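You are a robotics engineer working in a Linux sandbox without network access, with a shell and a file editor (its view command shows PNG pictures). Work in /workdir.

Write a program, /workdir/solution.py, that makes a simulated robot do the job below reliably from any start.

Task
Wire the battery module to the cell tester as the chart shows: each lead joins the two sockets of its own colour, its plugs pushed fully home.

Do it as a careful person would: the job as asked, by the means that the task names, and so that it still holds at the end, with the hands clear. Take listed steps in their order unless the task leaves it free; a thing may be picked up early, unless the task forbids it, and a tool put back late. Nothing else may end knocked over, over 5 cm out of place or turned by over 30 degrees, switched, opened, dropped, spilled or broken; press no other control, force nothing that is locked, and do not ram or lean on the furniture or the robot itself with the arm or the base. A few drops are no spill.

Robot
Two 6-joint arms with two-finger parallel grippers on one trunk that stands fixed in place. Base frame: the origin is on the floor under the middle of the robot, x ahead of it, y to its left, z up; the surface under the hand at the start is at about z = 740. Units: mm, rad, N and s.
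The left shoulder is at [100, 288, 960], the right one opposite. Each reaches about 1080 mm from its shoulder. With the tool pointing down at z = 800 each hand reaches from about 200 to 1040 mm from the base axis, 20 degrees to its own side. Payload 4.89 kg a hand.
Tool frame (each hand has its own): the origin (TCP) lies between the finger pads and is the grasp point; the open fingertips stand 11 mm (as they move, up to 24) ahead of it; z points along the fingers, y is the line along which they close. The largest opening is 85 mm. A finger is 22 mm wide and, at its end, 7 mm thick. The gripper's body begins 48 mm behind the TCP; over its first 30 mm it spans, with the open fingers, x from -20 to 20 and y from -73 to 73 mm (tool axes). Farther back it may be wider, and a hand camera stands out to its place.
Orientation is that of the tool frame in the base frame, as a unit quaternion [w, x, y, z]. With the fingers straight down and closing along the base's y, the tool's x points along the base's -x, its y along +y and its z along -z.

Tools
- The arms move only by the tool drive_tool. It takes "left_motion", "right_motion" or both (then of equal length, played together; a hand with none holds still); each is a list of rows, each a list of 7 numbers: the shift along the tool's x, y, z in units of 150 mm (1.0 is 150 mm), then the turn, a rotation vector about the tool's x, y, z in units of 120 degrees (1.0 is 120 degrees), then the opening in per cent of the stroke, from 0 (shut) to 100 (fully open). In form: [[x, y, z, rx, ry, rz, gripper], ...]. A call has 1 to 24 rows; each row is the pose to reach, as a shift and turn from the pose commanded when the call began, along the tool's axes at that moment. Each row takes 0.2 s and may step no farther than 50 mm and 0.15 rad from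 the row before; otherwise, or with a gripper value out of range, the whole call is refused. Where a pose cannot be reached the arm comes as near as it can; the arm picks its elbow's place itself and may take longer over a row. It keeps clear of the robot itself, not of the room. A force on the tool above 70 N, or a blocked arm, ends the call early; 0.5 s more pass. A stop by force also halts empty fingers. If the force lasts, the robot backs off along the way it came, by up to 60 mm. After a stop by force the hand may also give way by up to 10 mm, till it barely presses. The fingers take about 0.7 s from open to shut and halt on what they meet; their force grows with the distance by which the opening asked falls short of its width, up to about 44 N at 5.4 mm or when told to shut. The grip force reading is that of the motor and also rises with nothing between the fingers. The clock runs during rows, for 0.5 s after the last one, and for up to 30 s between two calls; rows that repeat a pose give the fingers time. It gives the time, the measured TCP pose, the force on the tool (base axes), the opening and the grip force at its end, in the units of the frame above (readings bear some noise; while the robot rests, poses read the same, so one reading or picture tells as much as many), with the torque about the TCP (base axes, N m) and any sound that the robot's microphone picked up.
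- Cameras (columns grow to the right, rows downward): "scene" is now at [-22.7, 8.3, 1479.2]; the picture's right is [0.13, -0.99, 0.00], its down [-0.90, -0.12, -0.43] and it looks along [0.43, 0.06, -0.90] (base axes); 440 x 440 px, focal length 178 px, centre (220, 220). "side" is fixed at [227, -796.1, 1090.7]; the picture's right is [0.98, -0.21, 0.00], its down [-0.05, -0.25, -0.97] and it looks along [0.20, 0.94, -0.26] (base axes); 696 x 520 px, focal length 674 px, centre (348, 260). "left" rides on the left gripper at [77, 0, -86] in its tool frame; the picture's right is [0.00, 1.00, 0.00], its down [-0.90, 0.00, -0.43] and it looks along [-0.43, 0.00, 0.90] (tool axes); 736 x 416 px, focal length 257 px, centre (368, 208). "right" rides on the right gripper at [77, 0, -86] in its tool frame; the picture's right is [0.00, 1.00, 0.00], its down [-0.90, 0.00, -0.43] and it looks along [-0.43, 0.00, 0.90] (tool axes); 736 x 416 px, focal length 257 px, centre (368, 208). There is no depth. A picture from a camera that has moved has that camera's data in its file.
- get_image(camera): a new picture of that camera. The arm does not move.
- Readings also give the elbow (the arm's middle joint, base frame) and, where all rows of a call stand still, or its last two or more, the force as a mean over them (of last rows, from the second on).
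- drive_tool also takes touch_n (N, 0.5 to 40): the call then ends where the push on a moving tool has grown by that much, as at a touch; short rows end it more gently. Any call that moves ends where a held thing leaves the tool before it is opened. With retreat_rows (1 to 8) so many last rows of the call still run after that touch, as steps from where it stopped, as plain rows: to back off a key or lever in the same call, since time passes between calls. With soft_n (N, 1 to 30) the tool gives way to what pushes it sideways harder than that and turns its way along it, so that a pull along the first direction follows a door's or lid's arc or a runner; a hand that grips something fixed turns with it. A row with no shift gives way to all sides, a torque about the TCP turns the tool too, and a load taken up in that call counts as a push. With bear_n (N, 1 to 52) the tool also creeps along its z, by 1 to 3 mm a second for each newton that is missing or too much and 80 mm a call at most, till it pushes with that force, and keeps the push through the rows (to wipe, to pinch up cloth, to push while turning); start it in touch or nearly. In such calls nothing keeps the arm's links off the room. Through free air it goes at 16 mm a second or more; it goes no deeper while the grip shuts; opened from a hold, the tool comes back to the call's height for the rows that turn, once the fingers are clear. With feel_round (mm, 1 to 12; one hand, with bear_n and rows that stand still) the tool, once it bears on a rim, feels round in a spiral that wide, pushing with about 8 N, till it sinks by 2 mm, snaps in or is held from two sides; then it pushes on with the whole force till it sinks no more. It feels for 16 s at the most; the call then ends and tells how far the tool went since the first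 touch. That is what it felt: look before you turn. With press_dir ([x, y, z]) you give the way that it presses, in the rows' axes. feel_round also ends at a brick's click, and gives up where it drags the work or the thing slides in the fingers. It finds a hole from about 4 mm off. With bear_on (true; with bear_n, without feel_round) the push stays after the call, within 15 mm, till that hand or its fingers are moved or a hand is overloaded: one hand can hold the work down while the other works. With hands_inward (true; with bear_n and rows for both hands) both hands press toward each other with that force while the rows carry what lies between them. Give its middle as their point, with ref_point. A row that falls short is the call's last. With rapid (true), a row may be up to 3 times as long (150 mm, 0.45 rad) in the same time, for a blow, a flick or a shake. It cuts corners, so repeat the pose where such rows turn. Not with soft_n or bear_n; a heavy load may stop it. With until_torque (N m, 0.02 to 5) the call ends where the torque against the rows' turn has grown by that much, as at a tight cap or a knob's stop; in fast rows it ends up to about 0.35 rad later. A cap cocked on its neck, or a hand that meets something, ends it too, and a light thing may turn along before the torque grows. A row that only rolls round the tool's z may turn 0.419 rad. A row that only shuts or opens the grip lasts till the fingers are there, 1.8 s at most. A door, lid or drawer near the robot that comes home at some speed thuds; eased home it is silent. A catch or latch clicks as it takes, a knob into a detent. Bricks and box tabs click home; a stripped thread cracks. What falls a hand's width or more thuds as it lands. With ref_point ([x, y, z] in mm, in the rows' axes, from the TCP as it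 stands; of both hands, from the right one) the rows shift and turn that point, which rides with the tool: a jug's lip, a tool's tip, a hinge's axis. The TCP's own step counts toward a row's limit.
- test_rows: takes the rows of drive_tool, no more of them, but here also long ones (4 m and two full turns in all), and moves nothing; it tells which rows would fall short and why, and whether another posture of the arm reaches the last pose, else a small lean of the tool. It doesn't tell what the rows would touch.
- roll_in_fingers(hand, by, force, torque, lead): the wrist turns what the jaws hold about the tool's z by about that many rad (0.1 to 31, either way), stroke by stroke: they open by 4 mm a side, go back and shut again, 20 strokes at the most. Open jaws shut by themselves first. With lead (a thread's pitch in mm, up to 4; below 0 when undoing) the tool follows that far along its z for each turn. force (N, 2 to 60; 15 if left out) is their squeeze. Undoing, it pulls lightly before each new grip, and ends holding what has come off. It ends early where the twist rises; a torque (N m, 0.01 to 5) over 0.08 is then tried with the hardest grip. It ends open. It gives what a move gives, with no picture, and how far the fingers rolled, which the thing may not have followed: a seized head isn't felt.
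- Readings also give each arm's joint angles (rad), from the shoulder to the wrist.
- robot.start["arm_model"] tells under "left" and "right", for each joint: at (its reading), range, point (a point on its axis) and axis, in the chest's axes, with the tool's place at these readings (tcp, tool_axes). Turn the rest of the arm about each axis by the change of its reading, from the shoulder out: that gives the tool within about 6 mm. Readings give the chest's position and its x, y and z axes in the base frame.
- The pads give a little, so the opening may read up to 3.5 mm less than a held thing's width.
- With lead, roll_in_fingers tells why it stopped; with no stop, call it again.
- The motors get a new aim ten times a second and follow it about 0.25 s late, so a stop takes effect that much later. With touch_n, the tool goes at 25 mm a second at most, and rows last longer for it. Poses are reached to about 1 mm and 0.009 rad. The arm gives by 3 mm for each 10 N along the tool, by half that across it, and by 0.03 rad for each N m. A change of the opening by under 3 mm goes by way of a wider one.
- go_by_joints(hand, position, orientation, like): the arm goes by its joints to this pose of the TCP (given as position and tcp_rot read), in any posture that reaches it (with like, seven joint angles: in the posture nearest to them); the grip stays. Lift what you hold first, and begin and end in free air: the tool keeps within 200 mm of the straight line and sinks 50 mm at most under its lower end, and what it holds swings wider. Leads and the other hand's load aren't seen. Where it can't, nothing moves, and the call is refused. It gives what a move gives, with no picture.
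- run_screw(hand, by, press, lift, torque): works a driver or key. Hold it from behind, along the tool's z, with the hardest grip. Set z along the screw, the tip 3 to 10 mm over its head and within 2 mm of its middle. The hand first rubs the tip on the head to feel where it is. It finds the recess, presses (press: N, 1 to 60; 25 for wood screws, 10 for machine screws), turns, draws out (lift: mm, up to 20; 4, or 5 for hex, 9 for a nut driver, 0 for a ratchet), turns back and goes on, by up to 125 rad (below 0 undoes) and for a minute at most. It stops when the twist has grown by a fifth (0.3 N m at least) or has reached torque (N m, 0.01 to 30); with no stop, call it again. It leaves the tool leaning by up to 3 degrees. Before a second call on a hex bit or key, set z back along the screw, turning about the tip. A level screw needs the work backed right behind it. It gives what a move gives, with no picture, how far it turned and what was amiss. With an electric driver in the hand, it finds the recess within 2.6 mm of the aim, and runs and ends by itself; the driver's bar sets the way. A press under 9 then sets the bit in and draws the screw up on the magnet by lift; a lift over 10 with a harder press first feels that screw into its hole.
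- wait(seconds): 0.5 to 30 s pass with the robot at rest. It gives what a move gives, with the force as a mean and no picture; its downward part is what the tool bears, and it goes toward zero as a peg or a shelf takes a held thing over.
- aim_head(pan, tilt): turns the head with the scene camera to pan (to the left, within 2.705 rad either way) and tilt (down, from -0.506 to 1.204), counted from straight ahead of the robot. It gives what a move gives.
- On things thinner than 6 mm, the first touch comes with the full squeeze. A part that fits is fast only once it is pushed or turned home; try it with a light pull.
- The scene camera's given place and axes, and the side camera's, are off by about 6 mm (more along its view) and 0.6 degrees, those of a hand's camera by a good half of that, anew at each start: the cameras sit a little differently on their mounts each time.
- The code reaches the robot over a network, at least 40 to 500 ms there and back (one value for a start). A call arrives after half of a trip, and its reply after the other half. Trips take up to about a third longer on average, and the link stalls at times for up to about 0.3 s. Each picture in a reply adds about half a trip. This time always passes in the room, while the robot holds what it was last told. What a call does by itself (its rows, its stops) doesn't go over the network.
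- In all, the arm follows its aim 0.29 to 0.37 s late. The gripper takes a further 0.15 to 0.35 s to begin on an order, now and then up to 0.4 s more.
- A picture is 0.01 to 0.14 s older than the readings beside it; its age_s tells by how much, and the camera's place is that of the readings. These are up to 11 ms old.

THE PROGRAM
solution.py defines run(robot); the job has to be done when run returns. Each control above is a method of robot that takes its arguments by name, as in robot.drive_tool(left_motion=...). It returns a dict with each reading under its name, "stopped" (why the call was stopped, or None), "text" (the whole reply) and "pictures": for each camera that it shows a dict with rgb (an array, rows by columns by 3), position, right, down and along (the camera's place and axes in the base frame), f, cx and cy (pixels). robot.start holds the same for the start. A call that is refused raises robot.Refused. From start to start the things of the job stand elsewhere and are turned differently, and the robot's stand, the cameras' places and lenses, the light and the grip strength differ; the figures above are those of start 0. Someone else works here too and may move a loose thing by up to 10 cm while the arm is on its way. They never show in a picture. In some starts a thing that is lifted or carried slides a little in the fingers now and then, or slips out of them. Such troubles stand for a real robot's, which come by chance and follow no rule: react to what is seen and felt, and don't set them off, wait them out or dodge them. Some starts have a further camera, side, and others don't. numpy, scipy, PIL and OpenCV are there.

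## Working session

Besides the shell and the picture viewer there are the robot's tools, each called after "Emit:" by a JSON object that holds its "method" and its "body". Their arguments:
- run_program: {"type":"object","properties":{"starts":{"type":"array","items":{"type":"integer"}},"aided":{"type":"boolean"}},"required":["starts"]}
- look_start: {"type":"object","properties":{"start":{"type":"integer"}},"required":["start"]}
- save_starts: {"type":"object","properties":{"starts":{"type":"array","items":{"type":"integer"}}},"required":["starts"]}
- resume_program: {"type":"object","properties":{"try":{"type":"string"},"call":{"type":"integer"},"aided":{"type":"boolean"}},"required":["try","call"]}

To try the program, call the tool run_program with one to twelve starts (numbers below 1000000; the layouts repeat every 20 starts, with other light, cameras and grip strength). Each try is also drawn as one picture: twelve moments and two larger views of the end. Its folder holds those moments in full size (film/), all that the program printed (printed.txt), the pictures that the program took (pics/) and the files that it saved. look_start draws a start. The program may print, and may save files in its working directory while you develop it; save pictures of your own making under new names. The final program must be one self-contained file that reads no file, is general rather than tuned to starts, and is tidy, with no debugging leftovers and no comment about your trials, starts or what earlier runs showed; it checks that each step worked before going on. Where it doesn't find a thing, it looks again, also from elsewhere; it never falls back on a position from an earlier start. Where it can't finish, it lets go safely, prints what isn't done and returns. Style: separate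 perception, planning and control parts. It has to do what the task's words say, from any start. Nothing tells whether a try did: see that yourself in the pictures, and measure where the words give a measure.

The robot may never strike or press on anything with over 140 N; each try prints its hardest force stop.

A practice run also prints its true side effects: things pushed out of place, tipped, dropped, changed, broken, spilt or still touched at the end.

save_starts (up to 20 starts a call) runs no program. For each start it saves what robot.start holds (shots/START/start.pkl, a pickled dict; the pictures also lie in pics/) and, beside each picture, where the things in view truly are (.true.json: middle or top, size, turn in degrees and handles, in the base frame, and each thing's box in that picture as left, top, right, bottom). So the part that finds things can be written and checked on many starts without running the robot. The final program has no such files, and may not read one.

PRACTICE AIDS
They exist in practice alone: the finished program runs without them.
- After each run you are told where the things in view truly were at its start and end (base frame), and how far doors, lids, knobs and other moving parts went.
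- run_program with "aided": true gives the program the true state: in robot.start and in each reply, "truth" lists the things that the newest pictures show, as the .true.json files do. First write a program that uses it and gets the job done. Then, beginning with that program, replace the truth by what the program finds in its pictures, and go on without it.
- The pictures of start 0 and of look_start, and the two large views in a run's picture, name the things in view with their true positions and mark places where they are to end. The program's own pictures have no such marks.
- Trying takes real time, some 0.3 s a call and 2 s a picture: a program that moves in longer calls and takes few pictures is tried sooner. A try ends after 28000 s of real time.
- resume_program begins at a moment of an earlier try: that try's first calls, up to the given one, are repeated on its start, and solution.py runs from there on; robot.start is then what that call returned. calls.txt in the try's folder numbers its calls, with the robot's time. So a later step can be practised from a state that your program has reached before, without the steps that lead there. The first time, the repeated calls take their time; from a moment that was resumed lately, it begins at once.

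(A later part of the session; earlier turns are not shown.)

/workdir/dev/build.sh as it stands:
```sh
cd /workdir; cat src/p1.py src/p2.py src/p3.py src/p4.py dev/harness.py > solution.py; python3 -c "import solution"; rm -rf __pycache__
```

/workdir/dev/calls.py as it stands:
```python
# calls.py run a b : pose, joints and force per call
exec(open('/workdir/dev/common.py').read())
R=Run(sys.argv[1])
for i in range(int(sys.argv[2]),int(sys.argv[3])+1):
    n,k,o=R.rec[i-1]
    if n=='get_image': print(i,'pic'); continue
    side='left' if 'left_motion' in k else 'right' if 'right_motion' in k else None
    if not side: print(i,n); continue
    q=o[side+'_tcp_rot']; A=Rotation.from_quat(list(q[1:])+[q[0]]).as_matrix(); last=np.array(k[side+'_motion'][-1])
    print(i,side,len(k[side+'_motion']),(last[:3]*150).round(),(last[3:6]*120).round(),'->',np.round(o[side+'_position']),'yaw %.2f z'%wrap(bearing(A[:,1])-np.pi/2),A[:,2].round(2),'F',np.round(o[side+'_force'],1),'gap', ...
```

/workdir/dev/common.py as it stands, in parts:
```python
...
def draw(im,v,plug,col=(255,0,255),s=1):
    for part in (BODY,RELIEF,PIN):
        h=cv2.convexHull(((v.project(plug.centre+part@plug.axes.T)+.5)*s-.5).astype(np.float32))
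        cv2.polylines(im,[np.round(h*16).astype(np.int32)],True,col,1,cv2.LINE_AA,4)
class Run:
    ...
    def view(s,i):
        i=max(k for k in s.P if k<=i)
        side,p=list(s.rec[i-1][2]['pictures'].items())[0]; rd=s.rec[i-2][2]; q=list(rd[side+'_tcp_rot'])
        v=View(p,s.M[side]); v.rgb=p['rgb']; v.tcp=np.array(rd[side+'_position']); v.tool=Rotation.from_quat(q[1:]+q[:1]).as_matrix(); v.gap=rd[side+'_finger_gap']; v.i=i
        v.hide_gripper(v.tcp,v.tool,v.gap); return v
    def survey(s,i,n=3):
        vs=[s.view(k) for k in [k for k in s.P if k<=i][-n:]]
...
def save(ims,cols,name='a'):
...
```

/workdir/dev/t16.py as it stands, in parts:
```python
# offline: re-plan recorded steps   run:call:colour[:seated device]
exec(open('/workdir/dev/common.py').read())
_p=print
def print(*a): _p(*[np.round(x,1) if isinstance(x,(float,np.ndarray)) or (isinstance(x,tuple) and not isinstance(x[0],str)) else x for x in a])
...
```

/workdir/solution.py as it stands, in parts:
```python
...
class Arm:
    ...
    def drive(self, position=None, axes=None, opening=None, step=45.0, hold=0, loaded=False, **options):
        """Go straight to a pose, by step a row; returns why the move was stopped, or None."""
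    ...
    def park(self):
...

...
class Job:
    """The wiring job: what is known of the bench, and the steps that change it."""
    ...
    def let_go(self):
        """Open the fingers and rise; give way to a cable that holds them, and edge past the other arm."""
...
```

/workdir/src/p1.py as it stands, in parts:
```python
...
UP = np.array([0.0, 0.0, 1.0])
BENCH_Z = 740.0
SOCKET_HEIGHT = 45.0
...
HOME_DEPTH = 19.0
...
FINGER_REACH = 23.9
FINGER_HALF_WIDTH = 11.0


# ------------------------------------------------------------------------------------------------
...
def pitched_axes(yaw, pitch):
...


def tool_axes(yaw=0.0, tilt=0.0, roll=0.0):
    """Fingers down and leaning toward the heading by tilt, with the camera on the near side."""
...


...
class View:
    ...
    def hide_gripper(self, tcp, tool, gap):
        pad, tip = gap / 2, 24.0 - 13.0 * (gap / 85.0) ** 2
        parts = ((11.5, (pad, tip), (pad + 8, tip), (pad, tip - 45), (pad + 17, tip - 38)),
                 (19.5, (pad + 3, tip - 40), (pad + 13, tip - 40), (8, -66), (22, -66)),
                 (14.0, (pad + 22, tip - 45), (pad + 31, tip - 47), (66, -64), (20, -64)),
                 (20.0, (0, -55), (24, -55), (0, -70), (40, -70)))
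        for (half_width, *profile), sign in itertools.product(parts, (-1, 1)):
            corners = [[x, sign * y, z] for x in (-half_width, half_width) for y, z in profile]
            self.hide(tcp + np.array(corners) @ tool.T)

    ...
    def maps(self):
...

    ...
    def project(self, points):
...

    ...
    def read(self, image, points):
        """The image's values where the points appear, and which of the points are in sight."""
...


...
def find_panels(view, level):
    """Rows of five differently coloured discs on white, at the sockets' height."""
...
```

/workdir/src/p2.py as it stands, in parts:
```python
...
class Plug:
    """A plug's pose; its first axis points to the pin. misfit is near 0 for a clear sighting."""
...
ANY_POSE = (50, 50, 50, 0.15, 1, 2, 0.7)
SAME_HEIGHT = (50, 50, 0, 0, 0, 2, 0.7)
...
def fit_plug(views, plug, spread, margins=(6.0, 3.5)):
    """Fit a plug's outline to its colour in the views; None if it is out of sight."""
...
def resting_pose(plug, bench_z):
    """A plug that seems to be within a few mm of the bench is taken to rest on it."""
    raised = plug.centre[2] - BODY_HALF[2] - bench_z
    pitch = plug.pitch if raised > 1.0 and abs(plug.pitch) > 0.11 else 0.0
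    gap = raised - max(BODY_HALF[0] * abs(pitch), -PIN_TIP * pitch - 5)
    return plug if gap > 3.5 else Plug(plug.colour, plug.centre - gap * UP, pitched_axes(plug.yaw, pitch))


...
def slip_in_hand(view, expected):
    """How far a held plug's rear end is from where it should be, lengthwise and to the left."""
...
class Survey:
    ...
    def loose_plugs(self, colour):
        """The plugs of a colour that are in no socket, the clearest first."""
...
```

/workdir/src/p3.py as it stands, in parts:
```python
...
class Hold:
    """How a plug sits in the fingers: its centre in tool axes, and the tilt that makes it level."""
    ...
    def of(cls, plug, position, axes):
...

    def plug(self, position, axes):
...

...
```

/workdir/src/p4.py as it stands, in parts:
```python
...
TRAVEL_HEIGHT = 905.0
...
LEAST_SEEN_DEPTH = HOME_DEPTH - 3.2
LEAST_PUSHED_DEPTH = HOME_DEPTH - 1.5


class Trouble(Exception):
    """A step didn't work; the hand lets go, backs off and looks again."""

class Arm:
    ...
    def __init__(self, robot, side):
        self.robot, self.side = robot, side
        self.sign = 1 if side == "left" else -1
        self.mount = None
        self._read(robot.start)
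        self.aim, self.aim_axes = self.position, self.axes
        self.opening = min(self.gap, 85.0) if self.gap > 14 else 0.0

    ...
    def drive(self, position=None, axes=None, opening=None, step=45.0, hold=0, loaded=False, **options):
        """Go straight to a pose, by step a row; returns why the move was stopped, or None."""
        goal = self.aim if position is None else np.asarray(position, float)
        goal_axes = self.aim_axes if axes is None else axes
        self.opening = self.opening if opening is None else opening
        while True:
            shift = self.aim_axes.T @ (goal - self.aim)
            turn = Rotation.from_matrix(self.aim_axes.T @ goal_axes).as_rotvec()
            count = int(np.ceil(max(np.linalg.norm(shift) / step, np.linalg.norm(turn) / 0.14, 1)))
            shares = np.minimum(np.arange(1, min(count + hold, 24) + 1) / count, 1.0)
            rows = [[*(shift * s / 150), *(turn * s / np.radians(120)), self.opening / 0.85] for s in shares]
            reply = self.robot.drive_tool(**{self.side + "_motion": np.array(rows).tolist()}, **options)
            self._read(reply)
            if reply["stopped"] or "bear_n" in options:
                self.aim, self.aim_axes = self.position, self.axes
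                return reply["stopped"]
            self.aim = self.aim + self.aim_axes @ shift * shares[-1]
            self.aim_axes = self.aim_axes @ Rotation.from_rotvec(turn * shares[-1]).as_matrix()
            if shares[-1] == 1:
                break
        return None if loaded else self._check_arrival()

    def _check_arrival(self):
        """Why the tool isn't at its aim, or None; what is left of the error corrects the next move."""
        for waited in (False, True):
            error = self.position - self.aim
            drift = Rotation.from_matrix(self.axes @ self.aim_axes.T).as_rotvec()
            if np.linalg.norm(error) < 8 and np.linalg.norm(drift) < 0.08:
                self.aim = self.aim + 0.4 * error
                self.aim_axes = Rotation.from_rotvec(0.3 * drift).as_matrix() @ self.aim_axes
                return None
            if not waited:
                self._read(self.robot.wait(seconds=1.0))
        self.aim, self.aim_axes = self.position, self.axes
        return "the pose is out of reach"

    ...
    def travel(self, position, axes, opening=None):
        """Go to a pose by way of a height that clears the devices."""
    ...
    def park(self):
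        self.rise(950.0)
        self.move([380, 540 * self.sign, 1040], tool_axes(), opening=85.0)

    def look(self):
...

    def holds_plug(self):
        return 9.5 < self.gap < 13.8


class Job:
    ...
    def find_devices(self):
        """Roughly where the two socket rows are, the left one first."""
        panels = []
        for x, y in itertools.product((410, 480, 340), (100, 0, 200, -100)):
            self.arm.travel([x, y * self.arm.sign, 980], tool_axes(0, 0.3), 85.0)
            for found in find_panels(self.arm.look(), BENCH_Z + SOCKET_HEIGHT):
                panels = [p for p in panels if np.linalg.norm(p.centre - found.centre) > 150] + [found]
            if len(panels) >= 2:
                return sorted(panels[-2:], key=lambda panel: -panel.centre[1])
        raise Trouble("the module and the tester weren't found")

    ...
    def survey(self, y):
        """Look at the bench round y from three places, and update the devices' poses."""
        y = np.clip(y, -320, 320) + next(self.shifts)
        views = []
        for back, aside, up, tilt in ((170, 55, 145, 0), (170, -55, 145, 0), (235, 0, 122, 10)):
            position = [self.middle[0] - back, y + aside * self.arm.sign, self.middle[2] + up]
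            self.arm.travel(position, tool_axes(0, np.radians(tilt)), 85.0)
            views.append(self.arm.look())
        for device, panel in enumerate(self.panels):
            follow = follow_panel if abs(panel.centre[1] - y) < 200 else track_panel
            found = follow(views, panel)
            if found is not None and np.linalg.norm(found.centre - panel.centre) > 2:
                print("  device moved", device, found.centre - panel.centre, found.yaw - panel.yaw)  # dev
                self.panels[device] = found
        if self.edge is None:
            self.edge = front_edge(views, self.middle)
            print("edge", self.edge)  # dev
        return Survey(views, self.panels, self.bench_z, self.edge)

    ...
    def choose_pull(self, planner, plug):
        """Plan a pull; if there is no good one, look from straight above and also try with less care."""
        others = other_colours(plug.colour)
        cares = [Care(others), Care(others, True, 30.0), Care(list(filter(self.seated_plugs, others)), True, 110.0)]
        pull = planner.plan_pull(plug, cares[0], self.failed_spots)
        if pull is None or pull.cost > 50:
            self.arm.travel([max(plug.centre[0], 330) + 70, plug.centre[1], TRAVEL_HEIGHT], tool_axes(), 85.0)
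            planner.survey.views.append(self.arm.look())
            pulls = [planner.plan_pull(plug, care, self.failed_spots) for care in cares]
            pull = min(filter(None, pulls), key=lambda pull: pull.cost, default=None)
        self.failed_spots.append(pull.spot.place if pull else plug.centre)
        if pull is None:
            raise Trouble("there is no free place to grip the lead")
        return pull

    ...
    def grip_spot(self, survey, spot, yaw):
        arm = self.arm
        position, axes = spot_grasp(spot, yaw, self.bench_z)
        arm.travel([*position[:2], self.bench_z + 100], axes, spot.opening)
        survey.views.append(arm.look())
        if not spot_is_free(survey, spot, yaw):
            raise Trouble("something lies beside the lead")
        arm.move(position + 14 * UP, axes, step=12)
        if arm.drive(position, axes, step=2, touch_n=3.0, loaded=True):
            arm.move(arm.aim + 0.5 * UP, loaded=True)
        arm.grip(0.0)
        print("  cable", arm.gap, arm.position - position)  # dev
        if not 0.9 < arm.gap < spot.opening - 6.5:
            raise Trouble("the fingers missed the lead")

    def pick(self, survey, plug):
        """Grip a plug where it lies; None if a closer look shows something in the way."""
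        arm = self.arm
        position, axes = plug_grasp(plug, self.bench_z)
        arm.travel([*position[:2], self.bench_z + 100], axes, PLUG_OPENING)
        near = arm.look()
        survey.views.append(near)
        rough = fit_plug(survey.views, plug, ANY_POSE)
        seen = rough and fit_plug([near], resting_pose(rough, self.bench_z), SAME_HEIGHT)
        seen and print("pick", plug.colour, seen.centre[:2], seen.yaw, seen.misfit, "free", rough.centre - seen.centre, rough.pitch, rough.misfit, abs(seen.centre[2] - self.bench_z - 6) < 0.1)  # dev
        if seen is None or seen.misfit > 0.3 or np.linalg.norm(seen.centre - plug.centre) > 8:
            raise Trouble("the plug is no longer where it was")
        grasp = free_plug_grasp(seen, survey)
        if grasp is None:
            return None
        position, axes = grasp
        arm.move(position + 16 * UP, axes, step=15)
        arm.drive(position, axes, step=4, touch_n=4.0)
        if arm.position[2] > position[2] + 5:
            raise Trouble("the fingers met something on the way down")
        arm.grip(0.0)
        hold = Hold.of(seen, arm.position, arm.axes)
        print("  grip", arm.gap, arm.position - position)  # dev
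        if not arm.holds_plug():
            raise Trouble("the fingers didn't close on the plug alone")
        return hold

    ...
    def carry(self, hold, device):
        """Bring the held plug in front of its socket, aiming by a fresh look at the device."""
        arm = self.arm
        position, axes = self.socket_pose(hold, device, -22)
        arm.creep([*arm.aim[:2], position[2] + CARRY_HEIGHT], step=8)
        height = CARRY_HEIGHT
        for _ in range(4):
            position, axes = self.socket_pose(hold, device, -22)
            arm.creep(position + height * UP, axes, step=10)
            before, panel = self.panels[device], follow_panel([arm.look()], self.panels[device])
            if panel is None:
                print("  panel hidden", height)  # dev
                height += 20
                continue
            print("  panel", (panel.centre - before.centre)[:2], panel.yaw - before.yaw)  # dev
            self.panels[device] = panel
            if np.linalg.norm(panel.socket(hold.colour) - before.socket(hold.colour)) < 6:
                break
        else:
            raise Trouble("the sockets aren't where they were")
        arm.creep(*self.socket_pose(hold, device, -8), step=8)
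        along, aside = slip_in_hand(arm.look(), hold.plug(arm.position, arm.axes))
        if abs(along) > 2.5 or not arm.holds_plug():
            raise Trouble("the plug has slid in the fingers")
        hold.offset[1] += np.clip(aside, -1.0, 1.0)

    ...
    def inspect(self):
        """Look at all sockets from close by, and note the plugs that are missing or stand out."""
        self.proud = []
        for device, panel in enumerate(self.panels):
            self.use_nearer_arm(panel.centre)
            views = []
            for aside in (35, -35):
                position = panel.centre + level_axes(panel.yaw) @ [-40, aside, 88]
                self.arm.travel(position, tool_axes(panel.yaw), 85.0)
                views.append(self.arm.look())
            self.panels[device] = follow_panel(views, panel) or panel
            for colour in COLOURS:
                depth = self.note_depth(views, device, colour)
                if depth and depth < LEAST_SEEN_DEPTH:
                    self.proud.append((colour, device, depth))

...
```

```bash
cd /workdir && cat > dev/t30.py <<'EOF'
exec(open('/workdir/dev/common.py').read())
R=Run(sys.argv[1]); colour=sys.argv[2]
ims=[]
for pk,sl in zip(sys.argv[3::2],sys.argv[4::2]):
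    pk=int(pk); sl=int(sl)
    S=R.survey(pk-1); plug=S.loose_plugs(colour)[0]; near=R.view(pk); S.views.append(near)
    rough=fit_plug(S.views,plug,ANY_POSE); seen=fit_plug([near],resting_pose(rough,R.bench),SAME_HEIGHT)
    print(rough.centre,seen.centre,seen.yaw)
    def crop(v,p,r=45,s=5,img=None):
        im=cv2.resize(v.rgb if img is None else img,None,fx=s,fy=s,interpolation=cv2.INTER_CUBIC); draw(im,v,p,s=s)
        c=(v.project(p.centre)*s).astype(int); im=np.pad(im,((r*s,r*s),(r*s,r*s),(0,0))); return im[c[1]:c[1]+2*r*s,c[0]:c[0]+2*r*s].copy()
    gray=lambda v:np.repeat((v.maps[colour]*255).astype(np.uint8)[...,None],3,2)
    ims+= [crop(near,seen),crop(near,seen,img=gray(near))]
    o=R.rec[pk+3-1][2]; side='left' if 'left_motion' in R.rec[pk+3-1][1] else 'right'; q=o[side+'_tcp_rot']; A=Rotation.from_quat(list(q[1:])+[q[0]]).as_matrix()
    h=Hold.of(seen,np.array(o[side+'_position']),A); v=R.view(sl); e=h.plug(v.tcp,v.tool); print(h, slip_in_hand(v,e))
    ims+=[crop(v,e,r=75,s=3),crop(v,e,r=75,s=3,img=gray(v))]
save(ims,4)
EOF
python3 dev/t30.py 014_start2012 black 365 375 427 437
```

```text
[442.55808719 212.27345292 743.41622664] [442.35075471 211.18920977 744.98195   ] 1.4287373003461743
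  slip [ 3.11649977 -1.18834356] 0.024941531654044734
Hold(colour='black', offset=array([-0.40816864,  0.        , 22.37608296]), tilt=0.20582654194276376) [ 3.11649977 -1.18834356]
[476.02755325 210.13086711 744.10960044] [475.59891307 209.18393062 744.98195   ] 1.2291521681344606
  slip [ 2.8610919  -1.15645443] 0.025945120383975742
Hold(colour='black', offset=array([-1.37243803,  0.        , 22.91524464]), tilt=0.21122290153378467) [ 2.8610919  -1.15645443]
```

View /workdir/dev/a.png

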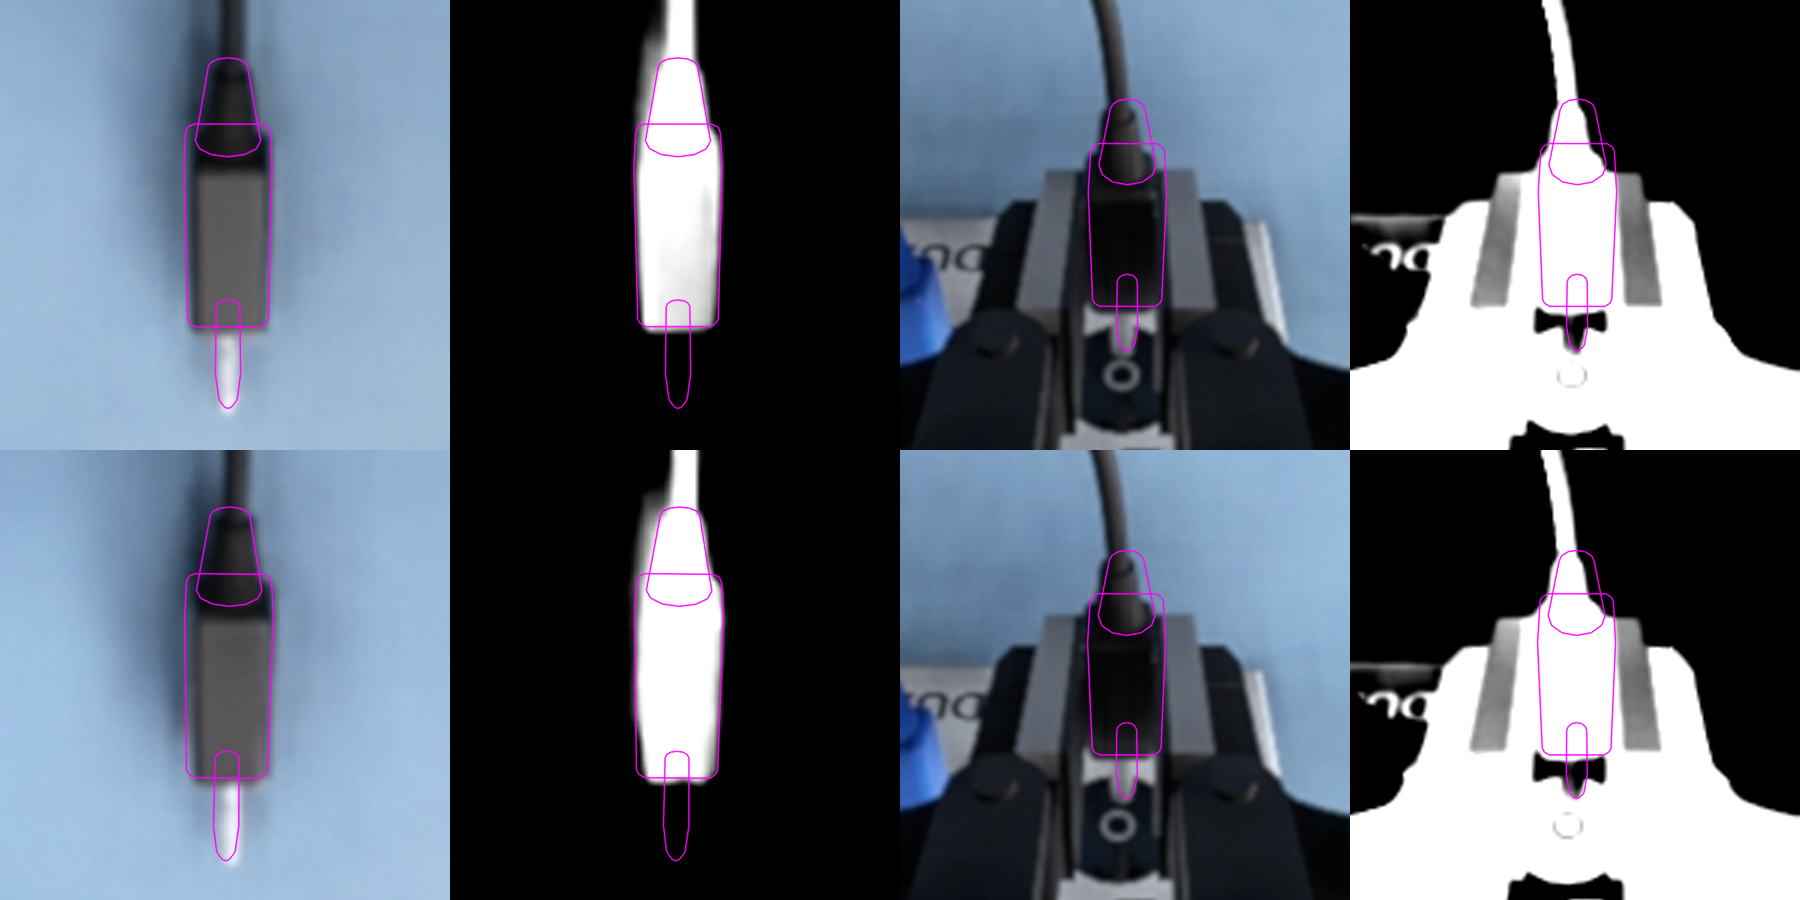

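```bash
cd /workdir && python3 dev/t30.py 014_start2013 blue 513 523 544 554; cat runs/01[1-4]*/out.txt | grep -o 'slip ([^)]*) .*' | awk '{gsub(/[()]/,""); print $2}' | sort -n | awk '{a[NR]=$1} END{print NR, a[1],a[2],a[3],a[int(NR*.05)],a[int(NR*.5)],a[int(NR*.95)],a[NR-8],a[NR-7],a[NR-6],a[NR-5],a[NR]}'
```

```text
[469.68617293 238.70157522 744.49714321] [469.25633556 232.82010891 745.32075   ] 1.5699499730127011
  slip [5.11714417 1.48653796] 0.3374470460817626
Hold(colour='blue', offset=array([-1.27528453, -0.        , 22.12062145]), tilt=0.20820216841805128) [5.11714417 1.48653796]
[471.49678076 241.76090239 744.74489562] [470.79409549 239.78426813 745.32075   ] 1.3856765231336339
  slip [0.86141942 1.48889877] 0.21102115178797878
Hold(colour='blue', offset=array([-1.16433069, -0.        , 22.21920655]), tilt=0.21168951410001877) [0.86141942 1.48889877]
422 -2.3 -2.2 -1.7 -.91 .05 1.3 2.2 2.2 2.2 2.4 5.1
```

View /workdir/dev/a.png

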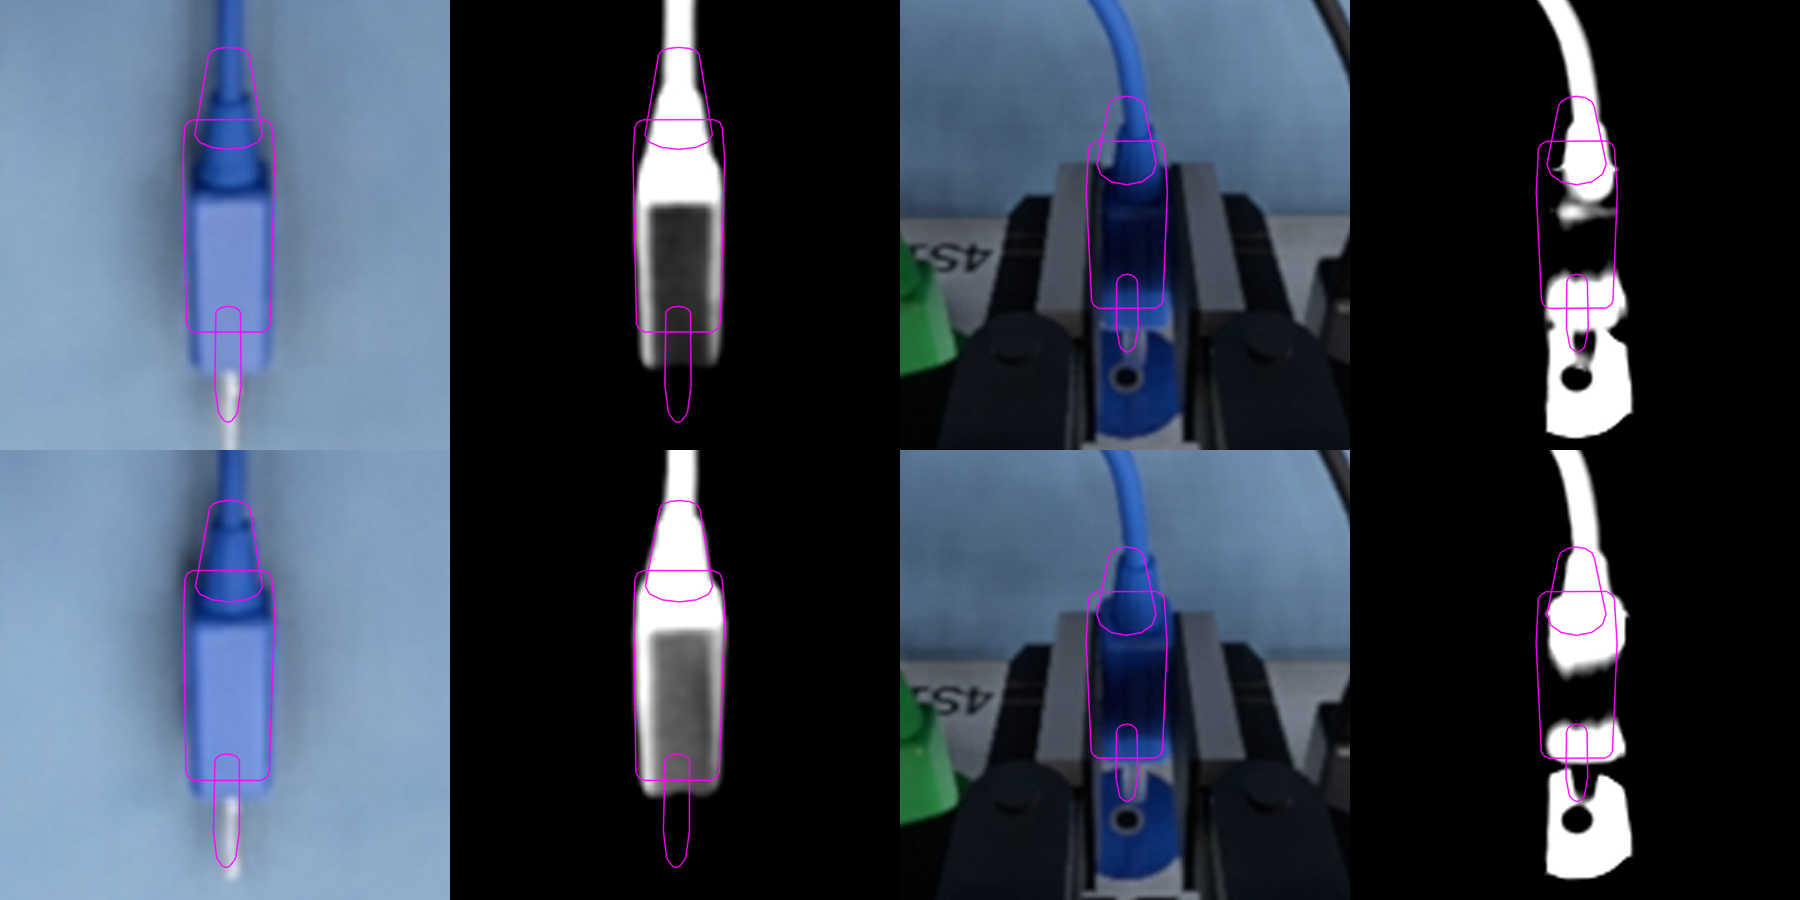

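```bash
cd /workdir && grep -H '] pick ' runs/00[7-9]*/out.txt runs/01[0-4]*/out.txt | python3 -c "
import sys,re,collections
D=collections.defaultdict(list)
for l in sys.stdin:
    m=re.search(r'runs/(\S+)/out.txt:\[(\d+)\] pick (\w+) \(.*?\) (\S+) (\S+) free \((.*?)\)',l)
    if m: D[m[3]].append((float(m[5]),m[1],m[2],m[4],m[6]))
for c,v in D.items():
    v.sort(); print(c,len(v),v[len(v)//2][0]); [print('   ',x) for x in v[-7:]]
"
```

```text
green 152 0.03
    (0.04, '009_start32', '179', '-.20', '-.23 .23 .27')
    (0.04, '009_start39', '231', '-1.2', '-.07 .65 1.2')
    (0.04, '011_start26', '381', '-1.5', '-.53 .41 -.09')
    (0.04, '014_start2006', '215', '-1.3', '.21 .20 .39')
    (0.05, '013_start1011', '273', '.68', '.21 .13 -.54')
    (0.07, '011_start26', '434', '-1.3', '-.37 1.7 7.6')
    (0.11, '009_start51', '302', '.51', '1.5 -2.4 .43')
blue 193 0.02
    (0.06, '009_start33', '238', '1.3', '.29 .70 -1.3')
    (0.06, '014_start2006', '511', '1.4', '.21 .93 -.48')
    (0.06, '014_start2015', '254', '1.5', '.27 1.5 -1.2')
    (0.06, '014_start2017', '229', '1.5', '.33 .63 -.28')
    (0.06, '014_start2019', '415', '1.4', '.43 .97 -1.3')
    (0.18, '014_start2013', '544', '1.4', '.71 2.0 -.56')
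    (0.27, '014_start2013', '513', '1.6', '.44 5.9 -.81')
black 148 0.03
    (0.06, '009_start35', '184', '1.3', '.49 1.7 -2.3')
    (0.06, '012_start76', '193', '1.0', '.36 1.1 -2.0')
    (0.06, '014_start2018', '261', '1.4', '.47 .80 -.48')
    (0.07, '008_start13', '339', '-.20', '1.1 -.10 -1.5')
    (0.07, '009_start29', '373', '-.02', '.05 .35 -.11')
    (0.1, '008_start15', '301', '1.3', '.56 1.5 -.92')
    (0.88, '008_start36', '1451', '1.6', '1.7 .46 3.5')
yellow 149 0.03
    (0.04, '013_start1013', '434', '-1.6', '.16 .24 .57')
    (0.04, '014_start2004', '212', '-1.4', '.05 .27 .47')
    (0.04, '014_start2005', '251', '-1.4', '.16 -.03 .45')
    (0.04, '014_start2006', '119', '-1.8', '.49 .38 .83')
    (0.04, '014_start2006', '85', '-.46', '.34 .21 .21')
    (0.04, '014_start2009', '187', '-1.4', '.16 -.05 .18')
    (0.04, '014_start2013', '289', '-1.5', '-.11 .44 .43')
red 145 0.03
    (0.04, '014_start2016', '455', '.41', '-.25 -.04 .49')
    (0.04, '014_start2017', '379', '.32', '.41 -.01 -.43')
    (0.04, '014_start2018', '404', '-.89', '.08 -.02 -.21')
    (0.05, '009_start33', '571', '.86', '.36 .33 -.91')
    (0.05, '011_start20', '600', '-.14', '-12.0 1.7 12.2')
    (0.06, '007_start1', '518', '.85', '-.09 .05 .12')
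    (0.06, '009_start29', '523', '.78', '.11 .83 -1.0')
```

```bash
cd /workdir && sed -n '/^\[16[0-9]\]/,/^\[42[0-9]\]/p' runs/014_start2007/out.txt | grep -v clutter | cut -c1-170 | head -70; python3 dev/calls.py 014_start2007 188 204
```

```text
188 pic
189 right 1 [-5. -1.  1.] [-0.  0. -0.] -> [550.  48. 805.] yaw 0.03 z [ 0.21  0.01 -0.98] F [-0.3 -0.6 -0.6] gap 12.0 J [0.61 0.64 0.   1.73 2.54 1.69 0.57] 
190 right 3 [-9. -0.  2.] [-0.  0.  0.] -> [558.  48. 805.] yaw 0.03 z [ 0.21  0.01 -0.98] F [-1.9  0.1 -0.5] gap 12.0 J [0.6  0.65 0.   1.7  2.52 1.68 0.56] 
191 right 7 [-19.  -0.   4.] [0. 0. 0.] -> [571.  48. 805.] yaw 0.03 z [ 0.19 -0.   -0.98] F [-23.7  -3.7   4.6] gap 12.0 J [0.58 0.66 0.   1.66 2.48 1.68 0.55] 
192 right 3 [ 6.  1. -1.] [0. 0. 0.] -> [571.  48. 805.] yaw 0.03 z [ 0.2   0.   -0.98] F [-4.8 -2.8  2.9] gap 12.0 J [0.59 0.66 0.   1.67 2.51 1.68 0.55] 
193 right 2 [0. 0. 0.] [0. 0. 0.] -> [571.  48. 805.] yaw 0.03 z [ 0.2   0.   -0.98] F [-0.2  0.  -0.6] gap 20.0 J [0.59 0.66 0.   1.67 2.51 1.68 0.55] 
194 right 6 [ -9.   0. -44.] [0. 0. 0.] -> [571.  48. 849.] yaw 0.03 z [ 0.2   0.   -0.98] F [ 0.3 -0.2  0.4] gap 20.0 J [0.59 0.59 0.   1.65 2.41 1.68 0.55] 
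195 wait
196 pic
197 right 1 [-0. -0. -0.] [0. 0. 0.] -> [571.  49. 850.] yaw 0.03 z [ 0.2   0.   -0.98] F [ 0.4 -0.3  0.7] gap 20.0 J [0.59 0.59 0.   1.65 2.41 1.68 0.55] 
198 right 2 [-11.  -0. -54.] [0. 0. 0.] -> [571.  49. 906.] yaw 0.03 z [ 0.21  0.   -0.98] F [ 0.9 -0.4  0.3] gap 20.0 J [0.59 0.52 0.   1.6  2.29 1.68 0.55] 
199 right 9 [ 147. -358.  -55.] [ 0. 12.  2.] -> [ 425. -309.  920.] yaw -0.00 z [ 0.01  0.01 -1.  ] F [-0.4  0.4 -0.1] gap 85.2 J [-0.07 -0.17  0.    2.33  2.16  1.56 -0.06] 
200 wait
201 right 1 [-0. 14. -9.] [ 0.  0. -0.] -> [ 426. -298.  932.] yaw 0.01 z [ 0.  0. -1.] F [-0.1 -0.4  0.4] gap 85.2 J [-0.03 -0.17  0.    2.29  2.12  1.57 -0.04] 
202 wait
203 pic
204 right 3 [  0. 111.   1.] [0. 0. 0.] -> [ 422. -190.  932.] yaw 0.01 z [ 0. -0. -1.] F [0.3 0.2 0.1] gap 85.2 J [ 0.25 -0.05  0.    2.19  2.14  1.57  0.24] 
```

```bash
cd /workdir && rm -rf dev/src_v5 && cp -r src dev/src_v5 && python3 - <<'EOF'
import re
def sub(f,a,b,n=1):
    s=open(f).read(); assert s.count(a)==n,(f,a,s.count(a)); open(f,'w').write(s.replace(a,b))
p2,p4='src/p2.py','src/p4.py'
sub(p2,'''    return plug if gap > 3.5 else Plug(plug.colour, plug.centre - gap * UP, pitched_axes(plug.yaw, pitch))
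''','''    return plug if gap > 3.5 else replace(plug, centre=plug.centre - gap * UP, axes=pitched_axes(plug.yaw, pitch))


def close_up_pose(views, plug, bench_z):
    """A plug's pose from the last and closest view, or from all views if glare spoils that one; else None."""
    rough = fit_plug(views, plug, ANY_POSE)
    if rough is None:
        return None
    rough = resting_pose(rough, bench_z)
    fine = fit_plug(views[-1:], rough, SAME_HEIGHT)
    if fine is None or fine.misfit > 0.5:
        return None
    seen = rough if fine.misfit > max(rough.misfit, 0.12) else fine
    print("pick", plug.colour, fine.centre[:2], fine.yaw, fine.misfit, "free", rough.centre - fine.centre, rough.pitch, rough.misfit, abs(seen.centre[2] - bench_z - 6) < 0.1)  # dev
    return seen if seen.misfit < 0.3 else None
''')
s=open(p4).read()
a=s.index('        near = arm.look()\n'); b=s.index('            raise Trouble("the plug is no longer where it was")')
s=s[:a]+'''        survey.views.append(arm.look())
        seen = close_up_pose(survey.views, plug, self.bench_z)
        if seen is None or np.linalg.norm(seen.centre - plug.centre) > 8:
'''+s[b:]
open(p4,'w').write(s)
sub(p4,'abs(along) > 2.5','abs(along) > 4.0')
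sub(p4,'''LEAST_PUSHED_DEPTH = HOME_DEPTH - 1.5

''','''LEAST_PUSHED_DEPTH = HOME_DEPTH - 1.5

OUT_OF_REACH = "the pose is out of reach"

''')
sub(p4,'return "the pose is out of reach"','return OUT_OF_REACH')
sub(p4,'''    def holds_plug(self):
''','''    def look_from(self, position, axes):
        """A view with open fingers from a pose, or from as near to it as the arm comes."""
        try:
            self.travel(position, axes, FULL_OPENING)
        except Trouble as trouble:
            if str(trouble) != OUT_OF_REACH:
                raise
        return self.look()

    def holds_plug(self):
''')
sub(p4,'''            self.arm.travel([x, y * self.arm.sign, 980], tool_axes(0, 0.3), 85.0)
            for found in find_panels(self.arm.look(), BENCH_Z + SOCKET_HEIGHT):
''','''            view = self.arm.look_from([x, y * self.arm.sign, 980], tool_axes(0, 0.3))
            for found in find_panels(view, BENCH_Z + SOCKET_HEIGHT):
''')
sub(p4,'''            self.arm.travel(position, tool_axes(0, np.radians(tilt)), 85.0)
            views.append(self.arm.look())
''','''            views.append(self.arm.look_from(position, tool_axes(0, np.radians(tilt))))
''')
sub(p4,'''            self.arm.travel([max(plug.centre[0], 330) + 70, plug.centre[1], TRAVEL_HEIGHT], tool_axes(), 85.0)
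            planner.survey.views.append(self.arm.look())
''','''            above = [max(plug.centre[0], 330) + 70, plug.centre[1], TRAVEL_HEIGHT]
            planner.survey.views.append(self.arm.look_from(above, tool_axes()))
''')
sub(p4,'tool_axes(panel.yaw), 85.0)','tool_axes(panel.yaw), FULL_OPENING)')
sub(p4,'opening=85.0)','opening=FULL_OPENING)')
sub(p4,'min(self.gap, 85.0)','min(self.gap, FULL_OPENING)')
sub(p4,'''            rows = [[*(shift * s / 150), *(turn * s / np.radians(120)), self.opening / 0.85] for s in shares]
''','''            percent = 100 * self.opening / FULL_OPENING
            rows = [[*(shift * s / 150), *(turn * s / np.radians(120)), percent] for s in shares]
''')
sub('src/p1.py','FINGER_HALF_WIDTH = 11.0\n','FINGER_HALF_WIDTH = 11.0\nFULL_OPENING = 85.0\n')
sub('src/p1.py','(gap / 85.0)','(gap / FULL_OPENING)')
EOF
grep -n "85" src/*.py | grep -v "0\.85" ; sh dev/build.sh; python3 dev/calls.py 013_start1015 828 850; tail -12 runs/013_start1015/out.txt | cut -c1-250
```

```text
src/p1.py:39:FULL_OPENING = 85.0
src/p4.py:96:        if self.aim[2] < 850:
src/p4.py:97:            self.creep([*self.aim[:2], min(height, 850.0)], step=8)
src/p4.py:418:        arm.rise(850.0)
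828 left 3 [-30.   0. -95.] [0. 0. 0.] -> [404. -63. 951.] yaw 2.11 z [-0.15  0.25 -0.96] F [-0.4 -0.9  0.1] gap 19.5 J [0.76 0.45 0.   1.46 1.62 1.65 2.88] 
829 left 16 [-533. -288.   71.] [ 18.  10. 120.] -> [ 378.  542. 1038.] yaw 0.00 z [ 0. -0. -1.] F [0.5 0.6 0.7] gap 85.5 J [-0.77 -0.42  0.    2.16  1.74  1.57 -0.77] 
830 right 11 [ -4. 450. 136.] [ 0. -0. 21.] -> [383. -88. 903.] yaw -0.36 z [-0.  0. -1.] F [ 0.7 -0.1  0.1] gap 15.0 J [0.5  0.08 0.   2.15 2.22 1.57 0.86] 
831 right 4 [-1. -0. 65.] [-0. -0. -0.] -> [382. -90. 840.] yaw -0.36 z [ 0.  0. -1.] F [-0.5  0.9 -0.1] gap 15.0 J [0.5  0.2  0.   2.23 2.43 1.57 0.86] 
832 wait
833 pic
834 right 2 [-1.  0. 17.] [ 0.  0. -0.] -> [385. -90. 823.] yaw -0.36 z [ 0.  0. -1.] F [ 0.  -1.1  0.4] gap 15.0 J [0.5  0.24 0.   2.24 2.48 1.57 0.86] 
835 right 4 [ 0. -0.  8.] [ 0.  0. -0.] -> [384. -90. 816.] yaw -0.36 z [ 0.  0. -1.] F [ 0.5 -0.2  0.5] gap 15.0 J [0.5  0.26 0.   2.24 2.5  1.57 0.86] 
836 right 2 [0. 0. 0.] [0. 0. 0.] -> [384. -90. 816.] yaw -0.36 z [ 0.  0. -1.] F [-1.  -0.4  0.4] gap 1.9 J [0.5  0.26 0.   2.24 2.5  1.57 0.86] 
837 right 3 [ -0.   0. -12.] [0. 0. 0.] -> [384. -90. 827.] yaw -0.36 z [ 0.  0. -1.] F [-0.5 -0.7  0.2] gap 1.9 J [0.5  0.23 0.   2.24 2.47 1.57 0.86] 
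838 right 18 [89. 15. -0.] [ 0.  0. -0.] -> [348. -69. 827.] yaw -0.36 z [ 0.  0. -1.] F [ 2.1 -0.6 -0.7] gap 1.9 J [0.58 0.21 0.   2.26 2.47 1.57 0.95] stopped in row 11 (right hand)
839 right 2 [0. 0. 0.] [0. 0. 0.] -> [349. -69. 827.] yaw -0.36 z [ 0.  0. -1.] F [ 0.9 -0.1  0.1] gap 19.6 J [0.58 0.21 0.   2.26 2.48 1.57 0.94] 
840 right 3 [ -0.   0. -23.] [0. 0. 0.] -> [350. -69. 848.] yaw -0.35 z [ 0.01  0.01 -1.  ] F [ 4.8 -0.3 -2. ] gap 19.6 J [0.58 0.16 0.   2.24 2.41 1.57 0.93] stopped in row 3 (right hand):
841 right 4 [ 2. -0. 21.] [0. 0. 0.] -> [346. -68. 826.] yaw -0.36 z [-0. -0. -1.] F [ 0.5  0.1 -0.9] gap 19.6 J [0.59 0.22 0.   2.26 2.47 1.57 0.95] 
842 right 5 [12. 11. -1.] [0. 0. 0.] -> [346. -66. 827.] yaw -0.36 z [-0. -0. -1.] F [ 3.5 -0.4 -2.2] gap 30.0 J [0.59 0.22 0.   2.25 2.47 1.57 0.95] stopped in row 3 (right hand):
843 right 3 [  0.  -0. -23.] [0. 0. 0.] -> [347. -68. 836.] yaw -0.36 z [-0. -0. -1.] F [ 5.1 -0.4 -0.8] gap 30.0 J [0.59 0.19 0.   2.25 2.44 1.57 0.94] stopped in row 3 (right hand):
844 right 2 [ 2.  1. 10.] [0. 0. 0.] -> [345. -65. 826.] yaw -0.36 z [-0. -0. -1.] F [ 4.4  0.2 -1. ] gap 30.0 J [0.6  0.22 0.   2.25 2.47 1.57 0.95] 
845 right 8 [ -3. -31.  -0.] [0. 0. 0.] -> [342. -79. 826.] yaw -0.35 z [-0. -0. -1.] F [ 6.   0.  -1.1] gap 30.0 J [0.57 0.19 0.   2.29 2.48 1.57 0.93] stopped in row 6 (right hand):
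846 right 3 [ -0.  -0. -24.] [0. 0. 0.] -> [343. -79. 835.] yaw -0.35 z [ 0.  0. -1.] F [ 8.1  0.4 -2.8] gap 29.2 J [0.57 0.17 0.   2.28 2.46 1.57 0.92] stopped in row 3 (right hand):
847 right 2 [ 1. -0.  9.] [0. 0. 0.] -> [342. -78. 826.] yaw -0.35 z [ 0. -0. -1.] F [ 7.5  0.4 -2.7] gap 29.2 J [0.58 0.19 0.   2.29 2.48 1.57 0.93] 
848 right 12 [22. 39. -0.] [0. 0. 0.] -> [343. -67. 827.] yaw -0.35 z [ 0.01  0.   -1.  ] F [ 5.5 -0.4 -1.5] gap 30.0 J [0.6  0.21 0.   2.26 2.48 1.57 0.94] stopped in row 5 (right hand):
849 right 3 [ -0.   0. -23.] [0. 0. 0.] -> [344. -68. 836.] yaw -0.34 z [ 0.01  0.   -1.  ] F [ 7.8 -1.3 -2.5] gap 30.0 J [0.59 0.18 0.   2.26 2.45 1.57 0.93] stopped in row 3 (right hand):
850 right 2 [2. 1. 9.] [0. 0. 0.] -> [342. -66. 828.] yaw -0.35 z [ 0.    0.01 -1.  ] F [ 7.2 -0.6 -2.7] gap 30.0 J [0.6  0.21 0.   2.26 2.48 1.57 0.94] 
[811] pull (402 -56.9 747) -45.9 True None 4
[811] A step went wrong: the cable has no free stretch
[822]   device moved 1 (-.61 -2.0 .00) -.01
[822] ends blue (399 -55.5 750 2.1 .09 .09)
[826] pick blue (401 -55.8) 2.2 .03 free (-.25 .60 -.16) .14 .06 False
[826]   clutter .00 58 68
[826]   clutter 3.5 58 60
[826] pull (399 -55.5 750) -43.1 True (384 -89.7 799 -.36 12.4 306 -44.7 .00) 4
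[836]   cable 1.9 (-.16 -.33 .78)
[838] A step went wrong: stopped in row 11 (right hand): the force on the tool changed by as much as was asked; the commanded pose now lies on the row's line, as far along as the tool got
[865] Not done: the work was given up (stopped in row 3 (right hand): the force on the tool changed by as much as was asked; the commanded pose now lies on the row's line, as far along as the tool got); the hand isn't clear (stopped in row 2 (right h
[865] real 1388 cpu 117
```

```bash
cd /workdir && sh dev/build.sh && cat >> solution.py <<'EOF'

def _run(robot):
    job = Job(robot); job.arm = job.arms[1]
    try:
        job.let_go(); print("free")
        job.arm.park(); job.arm.look()
    except Trouble as t: print("stuck", t)
    for n,k,o in _rec:
        if n=="drive_tool": print(np.round(o["right_position"]), np.round(o["right_force"],1), round(o["right_finger_gap"]), (o["stopped"] or "")[:20])
EOF
echo ok
```

```text
ok
```

Emit:
{"method": "resume_program", "body": {"try": "013_start1015", "call": 838}}

```text
start 1015: the program ran to its end; ended at 1457 s after 7 calls; force stops 0; side effects: none; picture: runs/015_start1015/film.png
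truly, at the start (base frame, mm): black test lead middle [264.0, 208.0, 741.0]; black plug middle [382.0, 265.0, 746.0], turned -90.0 degrees; black plug middle [380.0, 152.0, 746.0], turned -89.0 degrees; blue test lead middle [349.0, 163.0, 742.0]; blue plug middle [467.0, 217.0, 746.0], turned -91.0 degrees; blue plug middle [465.0, 105.0, 746.0], turned -91.0 degrees; red test lead middle [298.0, 16.0, 743.0]; red plug middle [416.0, 74.0, 746.0], turned -91.0 degrees; red plug middle [415.0, -38.0, 746.0], turned -91.0 degrees; green test lead middle [298.0, -39.0, 742.0]; green plug middle [419.0, 9.0, 746.0], turned -93.0 degrees; green plug middle [411.0, -103.0, 746.0], turned -95.0 degrees; yellow test lead middle [349.0, -203.0, 742.0]; yellow plug middle [464.0, -142.0, 746.0], turned -87.0 degrees; yellow plug middle [469.0, -253.0, 746.0], turned -87.0 degrees; cell tester middle [601.0, -126.0, 797.0], turned -93.0 degrees
truly, at the end (base frame, mm): black test lead middle [424.0, 81.0, 764.0]; black plug middle [511.0, 210.0, 785.0], turned -88.0 degrees; black plug middle [535.0, -43.0, 785.0], turned -93.0 degrees; blue test lead middle [309.0, 111.0, 743.0]; blue plug middle [368.0, 197.0, 746.0], turned -75.0 degrees; blue plug middle [467.0, 105.0, 746.0], turned -83.0 degrees; red test lead middle [270.0, -1.0, 741.0]; red plug middle [417.0, 74.0, 746.0], turned -83.0 degrees; red plug middle [345.0, -96.0, 746.0], turned -91.0 degrees; green test lead middle [437.0, -18.0, 760.0]; green plug middle [514.0, 130.0, 785.0], turned -88.0 degrees; green plug middle [530.0, -163.0, 785.0], turned -93.0 degrees; yellow test lead middle [434.0, -57.0, 765.0]; yellow plug middle [515.0, 91.0, 785.0], turned -88.0 degrees; yellow plug middle [528.0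, -203.0, 785.0], turned -93.0 degrees; green t-shirt middle [381.0, -563.0, 762.0]
CRASH
```

```bash
cd /workdir && cat runs/015_start1015/out.txt | cut -c1-200; cat runs/015_start1015/calls.txt | tail -10 | cut -c1-200
```

```text
[3] free
[7] Traceback (most recent call last):
  File "solution.py", line 1711, in run
    try: _run(_Rec(robot))
         ~~~~^^^^^^^^^^^^^
  File "solution.py", line 1723, in _run
    if n=="drive_tool": print(np.round(o["right_position"]), np.round(o["right_force"],1), round(o["right_finger_gap"]), (o["stopped"] or "")[:20])
                        ~~~~~^^^^^^^^^^^^^^^^^^^^^^^^^^^^^^^^^^^^^^^^^^^^^^^^^^^^^^^^^^^^^^^^^^^^^^^^^^^^^^^^^^^^^^^^^^^^^^^^^^^^^^^^^^^^^^^^^^^^^^
  File "solution.py", line 1697, in print
    if a and a[0] != "calibration": a = [_f(x) for x in a]
             ^^^^^^^^^^^^^^^^^^^^^
ValueError: The truth value of an array with more than one element is ambiguous. Use a.any() or a.all()

[7] real 11 cpu 1
836 1439.9 s drive_tool
837 1441.4 s drive_tool
838 1445.9 s drive_tool
839 1447.8 s drive_tool
840 1449.6 s drive_tool
841 1451.0 s drive_tool
842 1452.1 s drive_tool
843 1455.4 s drive_tool
844 1456.8 s wait
845 1457.1 s get_image
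```

View /workdir/runs/015_start1015/film.png

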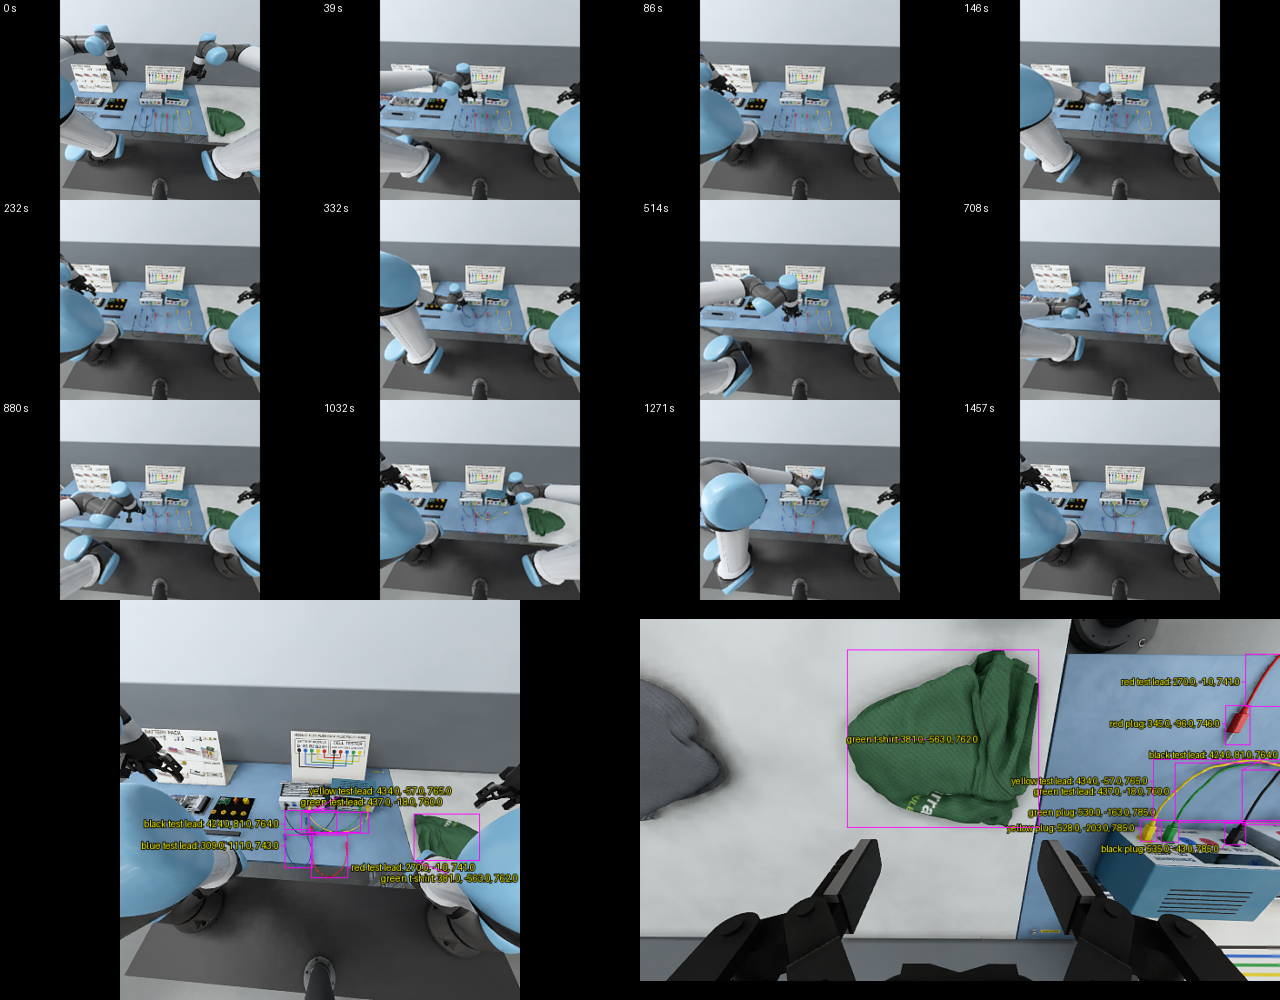

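```bash
cd /workdir && sh dev/build.sh && cat >> solution.py <<'EOF'

def _run(robot):
    job = Job(robot); job.arm = arm = job.arms[1]
    job.let_go()
    try:
        arm.travel([485, 10, 830], tool_axes(-0.36), 20.0)
        arm.drive([485, 10, 766], step=5, touch_n=3.0)
        arm.drive([400, 10, 766], step=5, touch_n=4.0)
        arm.drive([420, 10, 830], step=5, touch_n=4.0)
        arm.drive([330, 10, 830], step=5, touch_n=5.0); arm.look()
        print("hooked", arm.position, arm.force)
        job.let_go(); print("free"); arm.look()
        job.arm.park()
    except Trouble as t: print("stuck", t)
    for n,k,o in _rec:
        if n=="drive_tool": print("-", np.round(o["right_position"]), np.round(o["right_force"],1), round(o["right_finger_gap"]), (o["stopped"] or "")[:20])
EOF
echo ok
```

```text
ok
```

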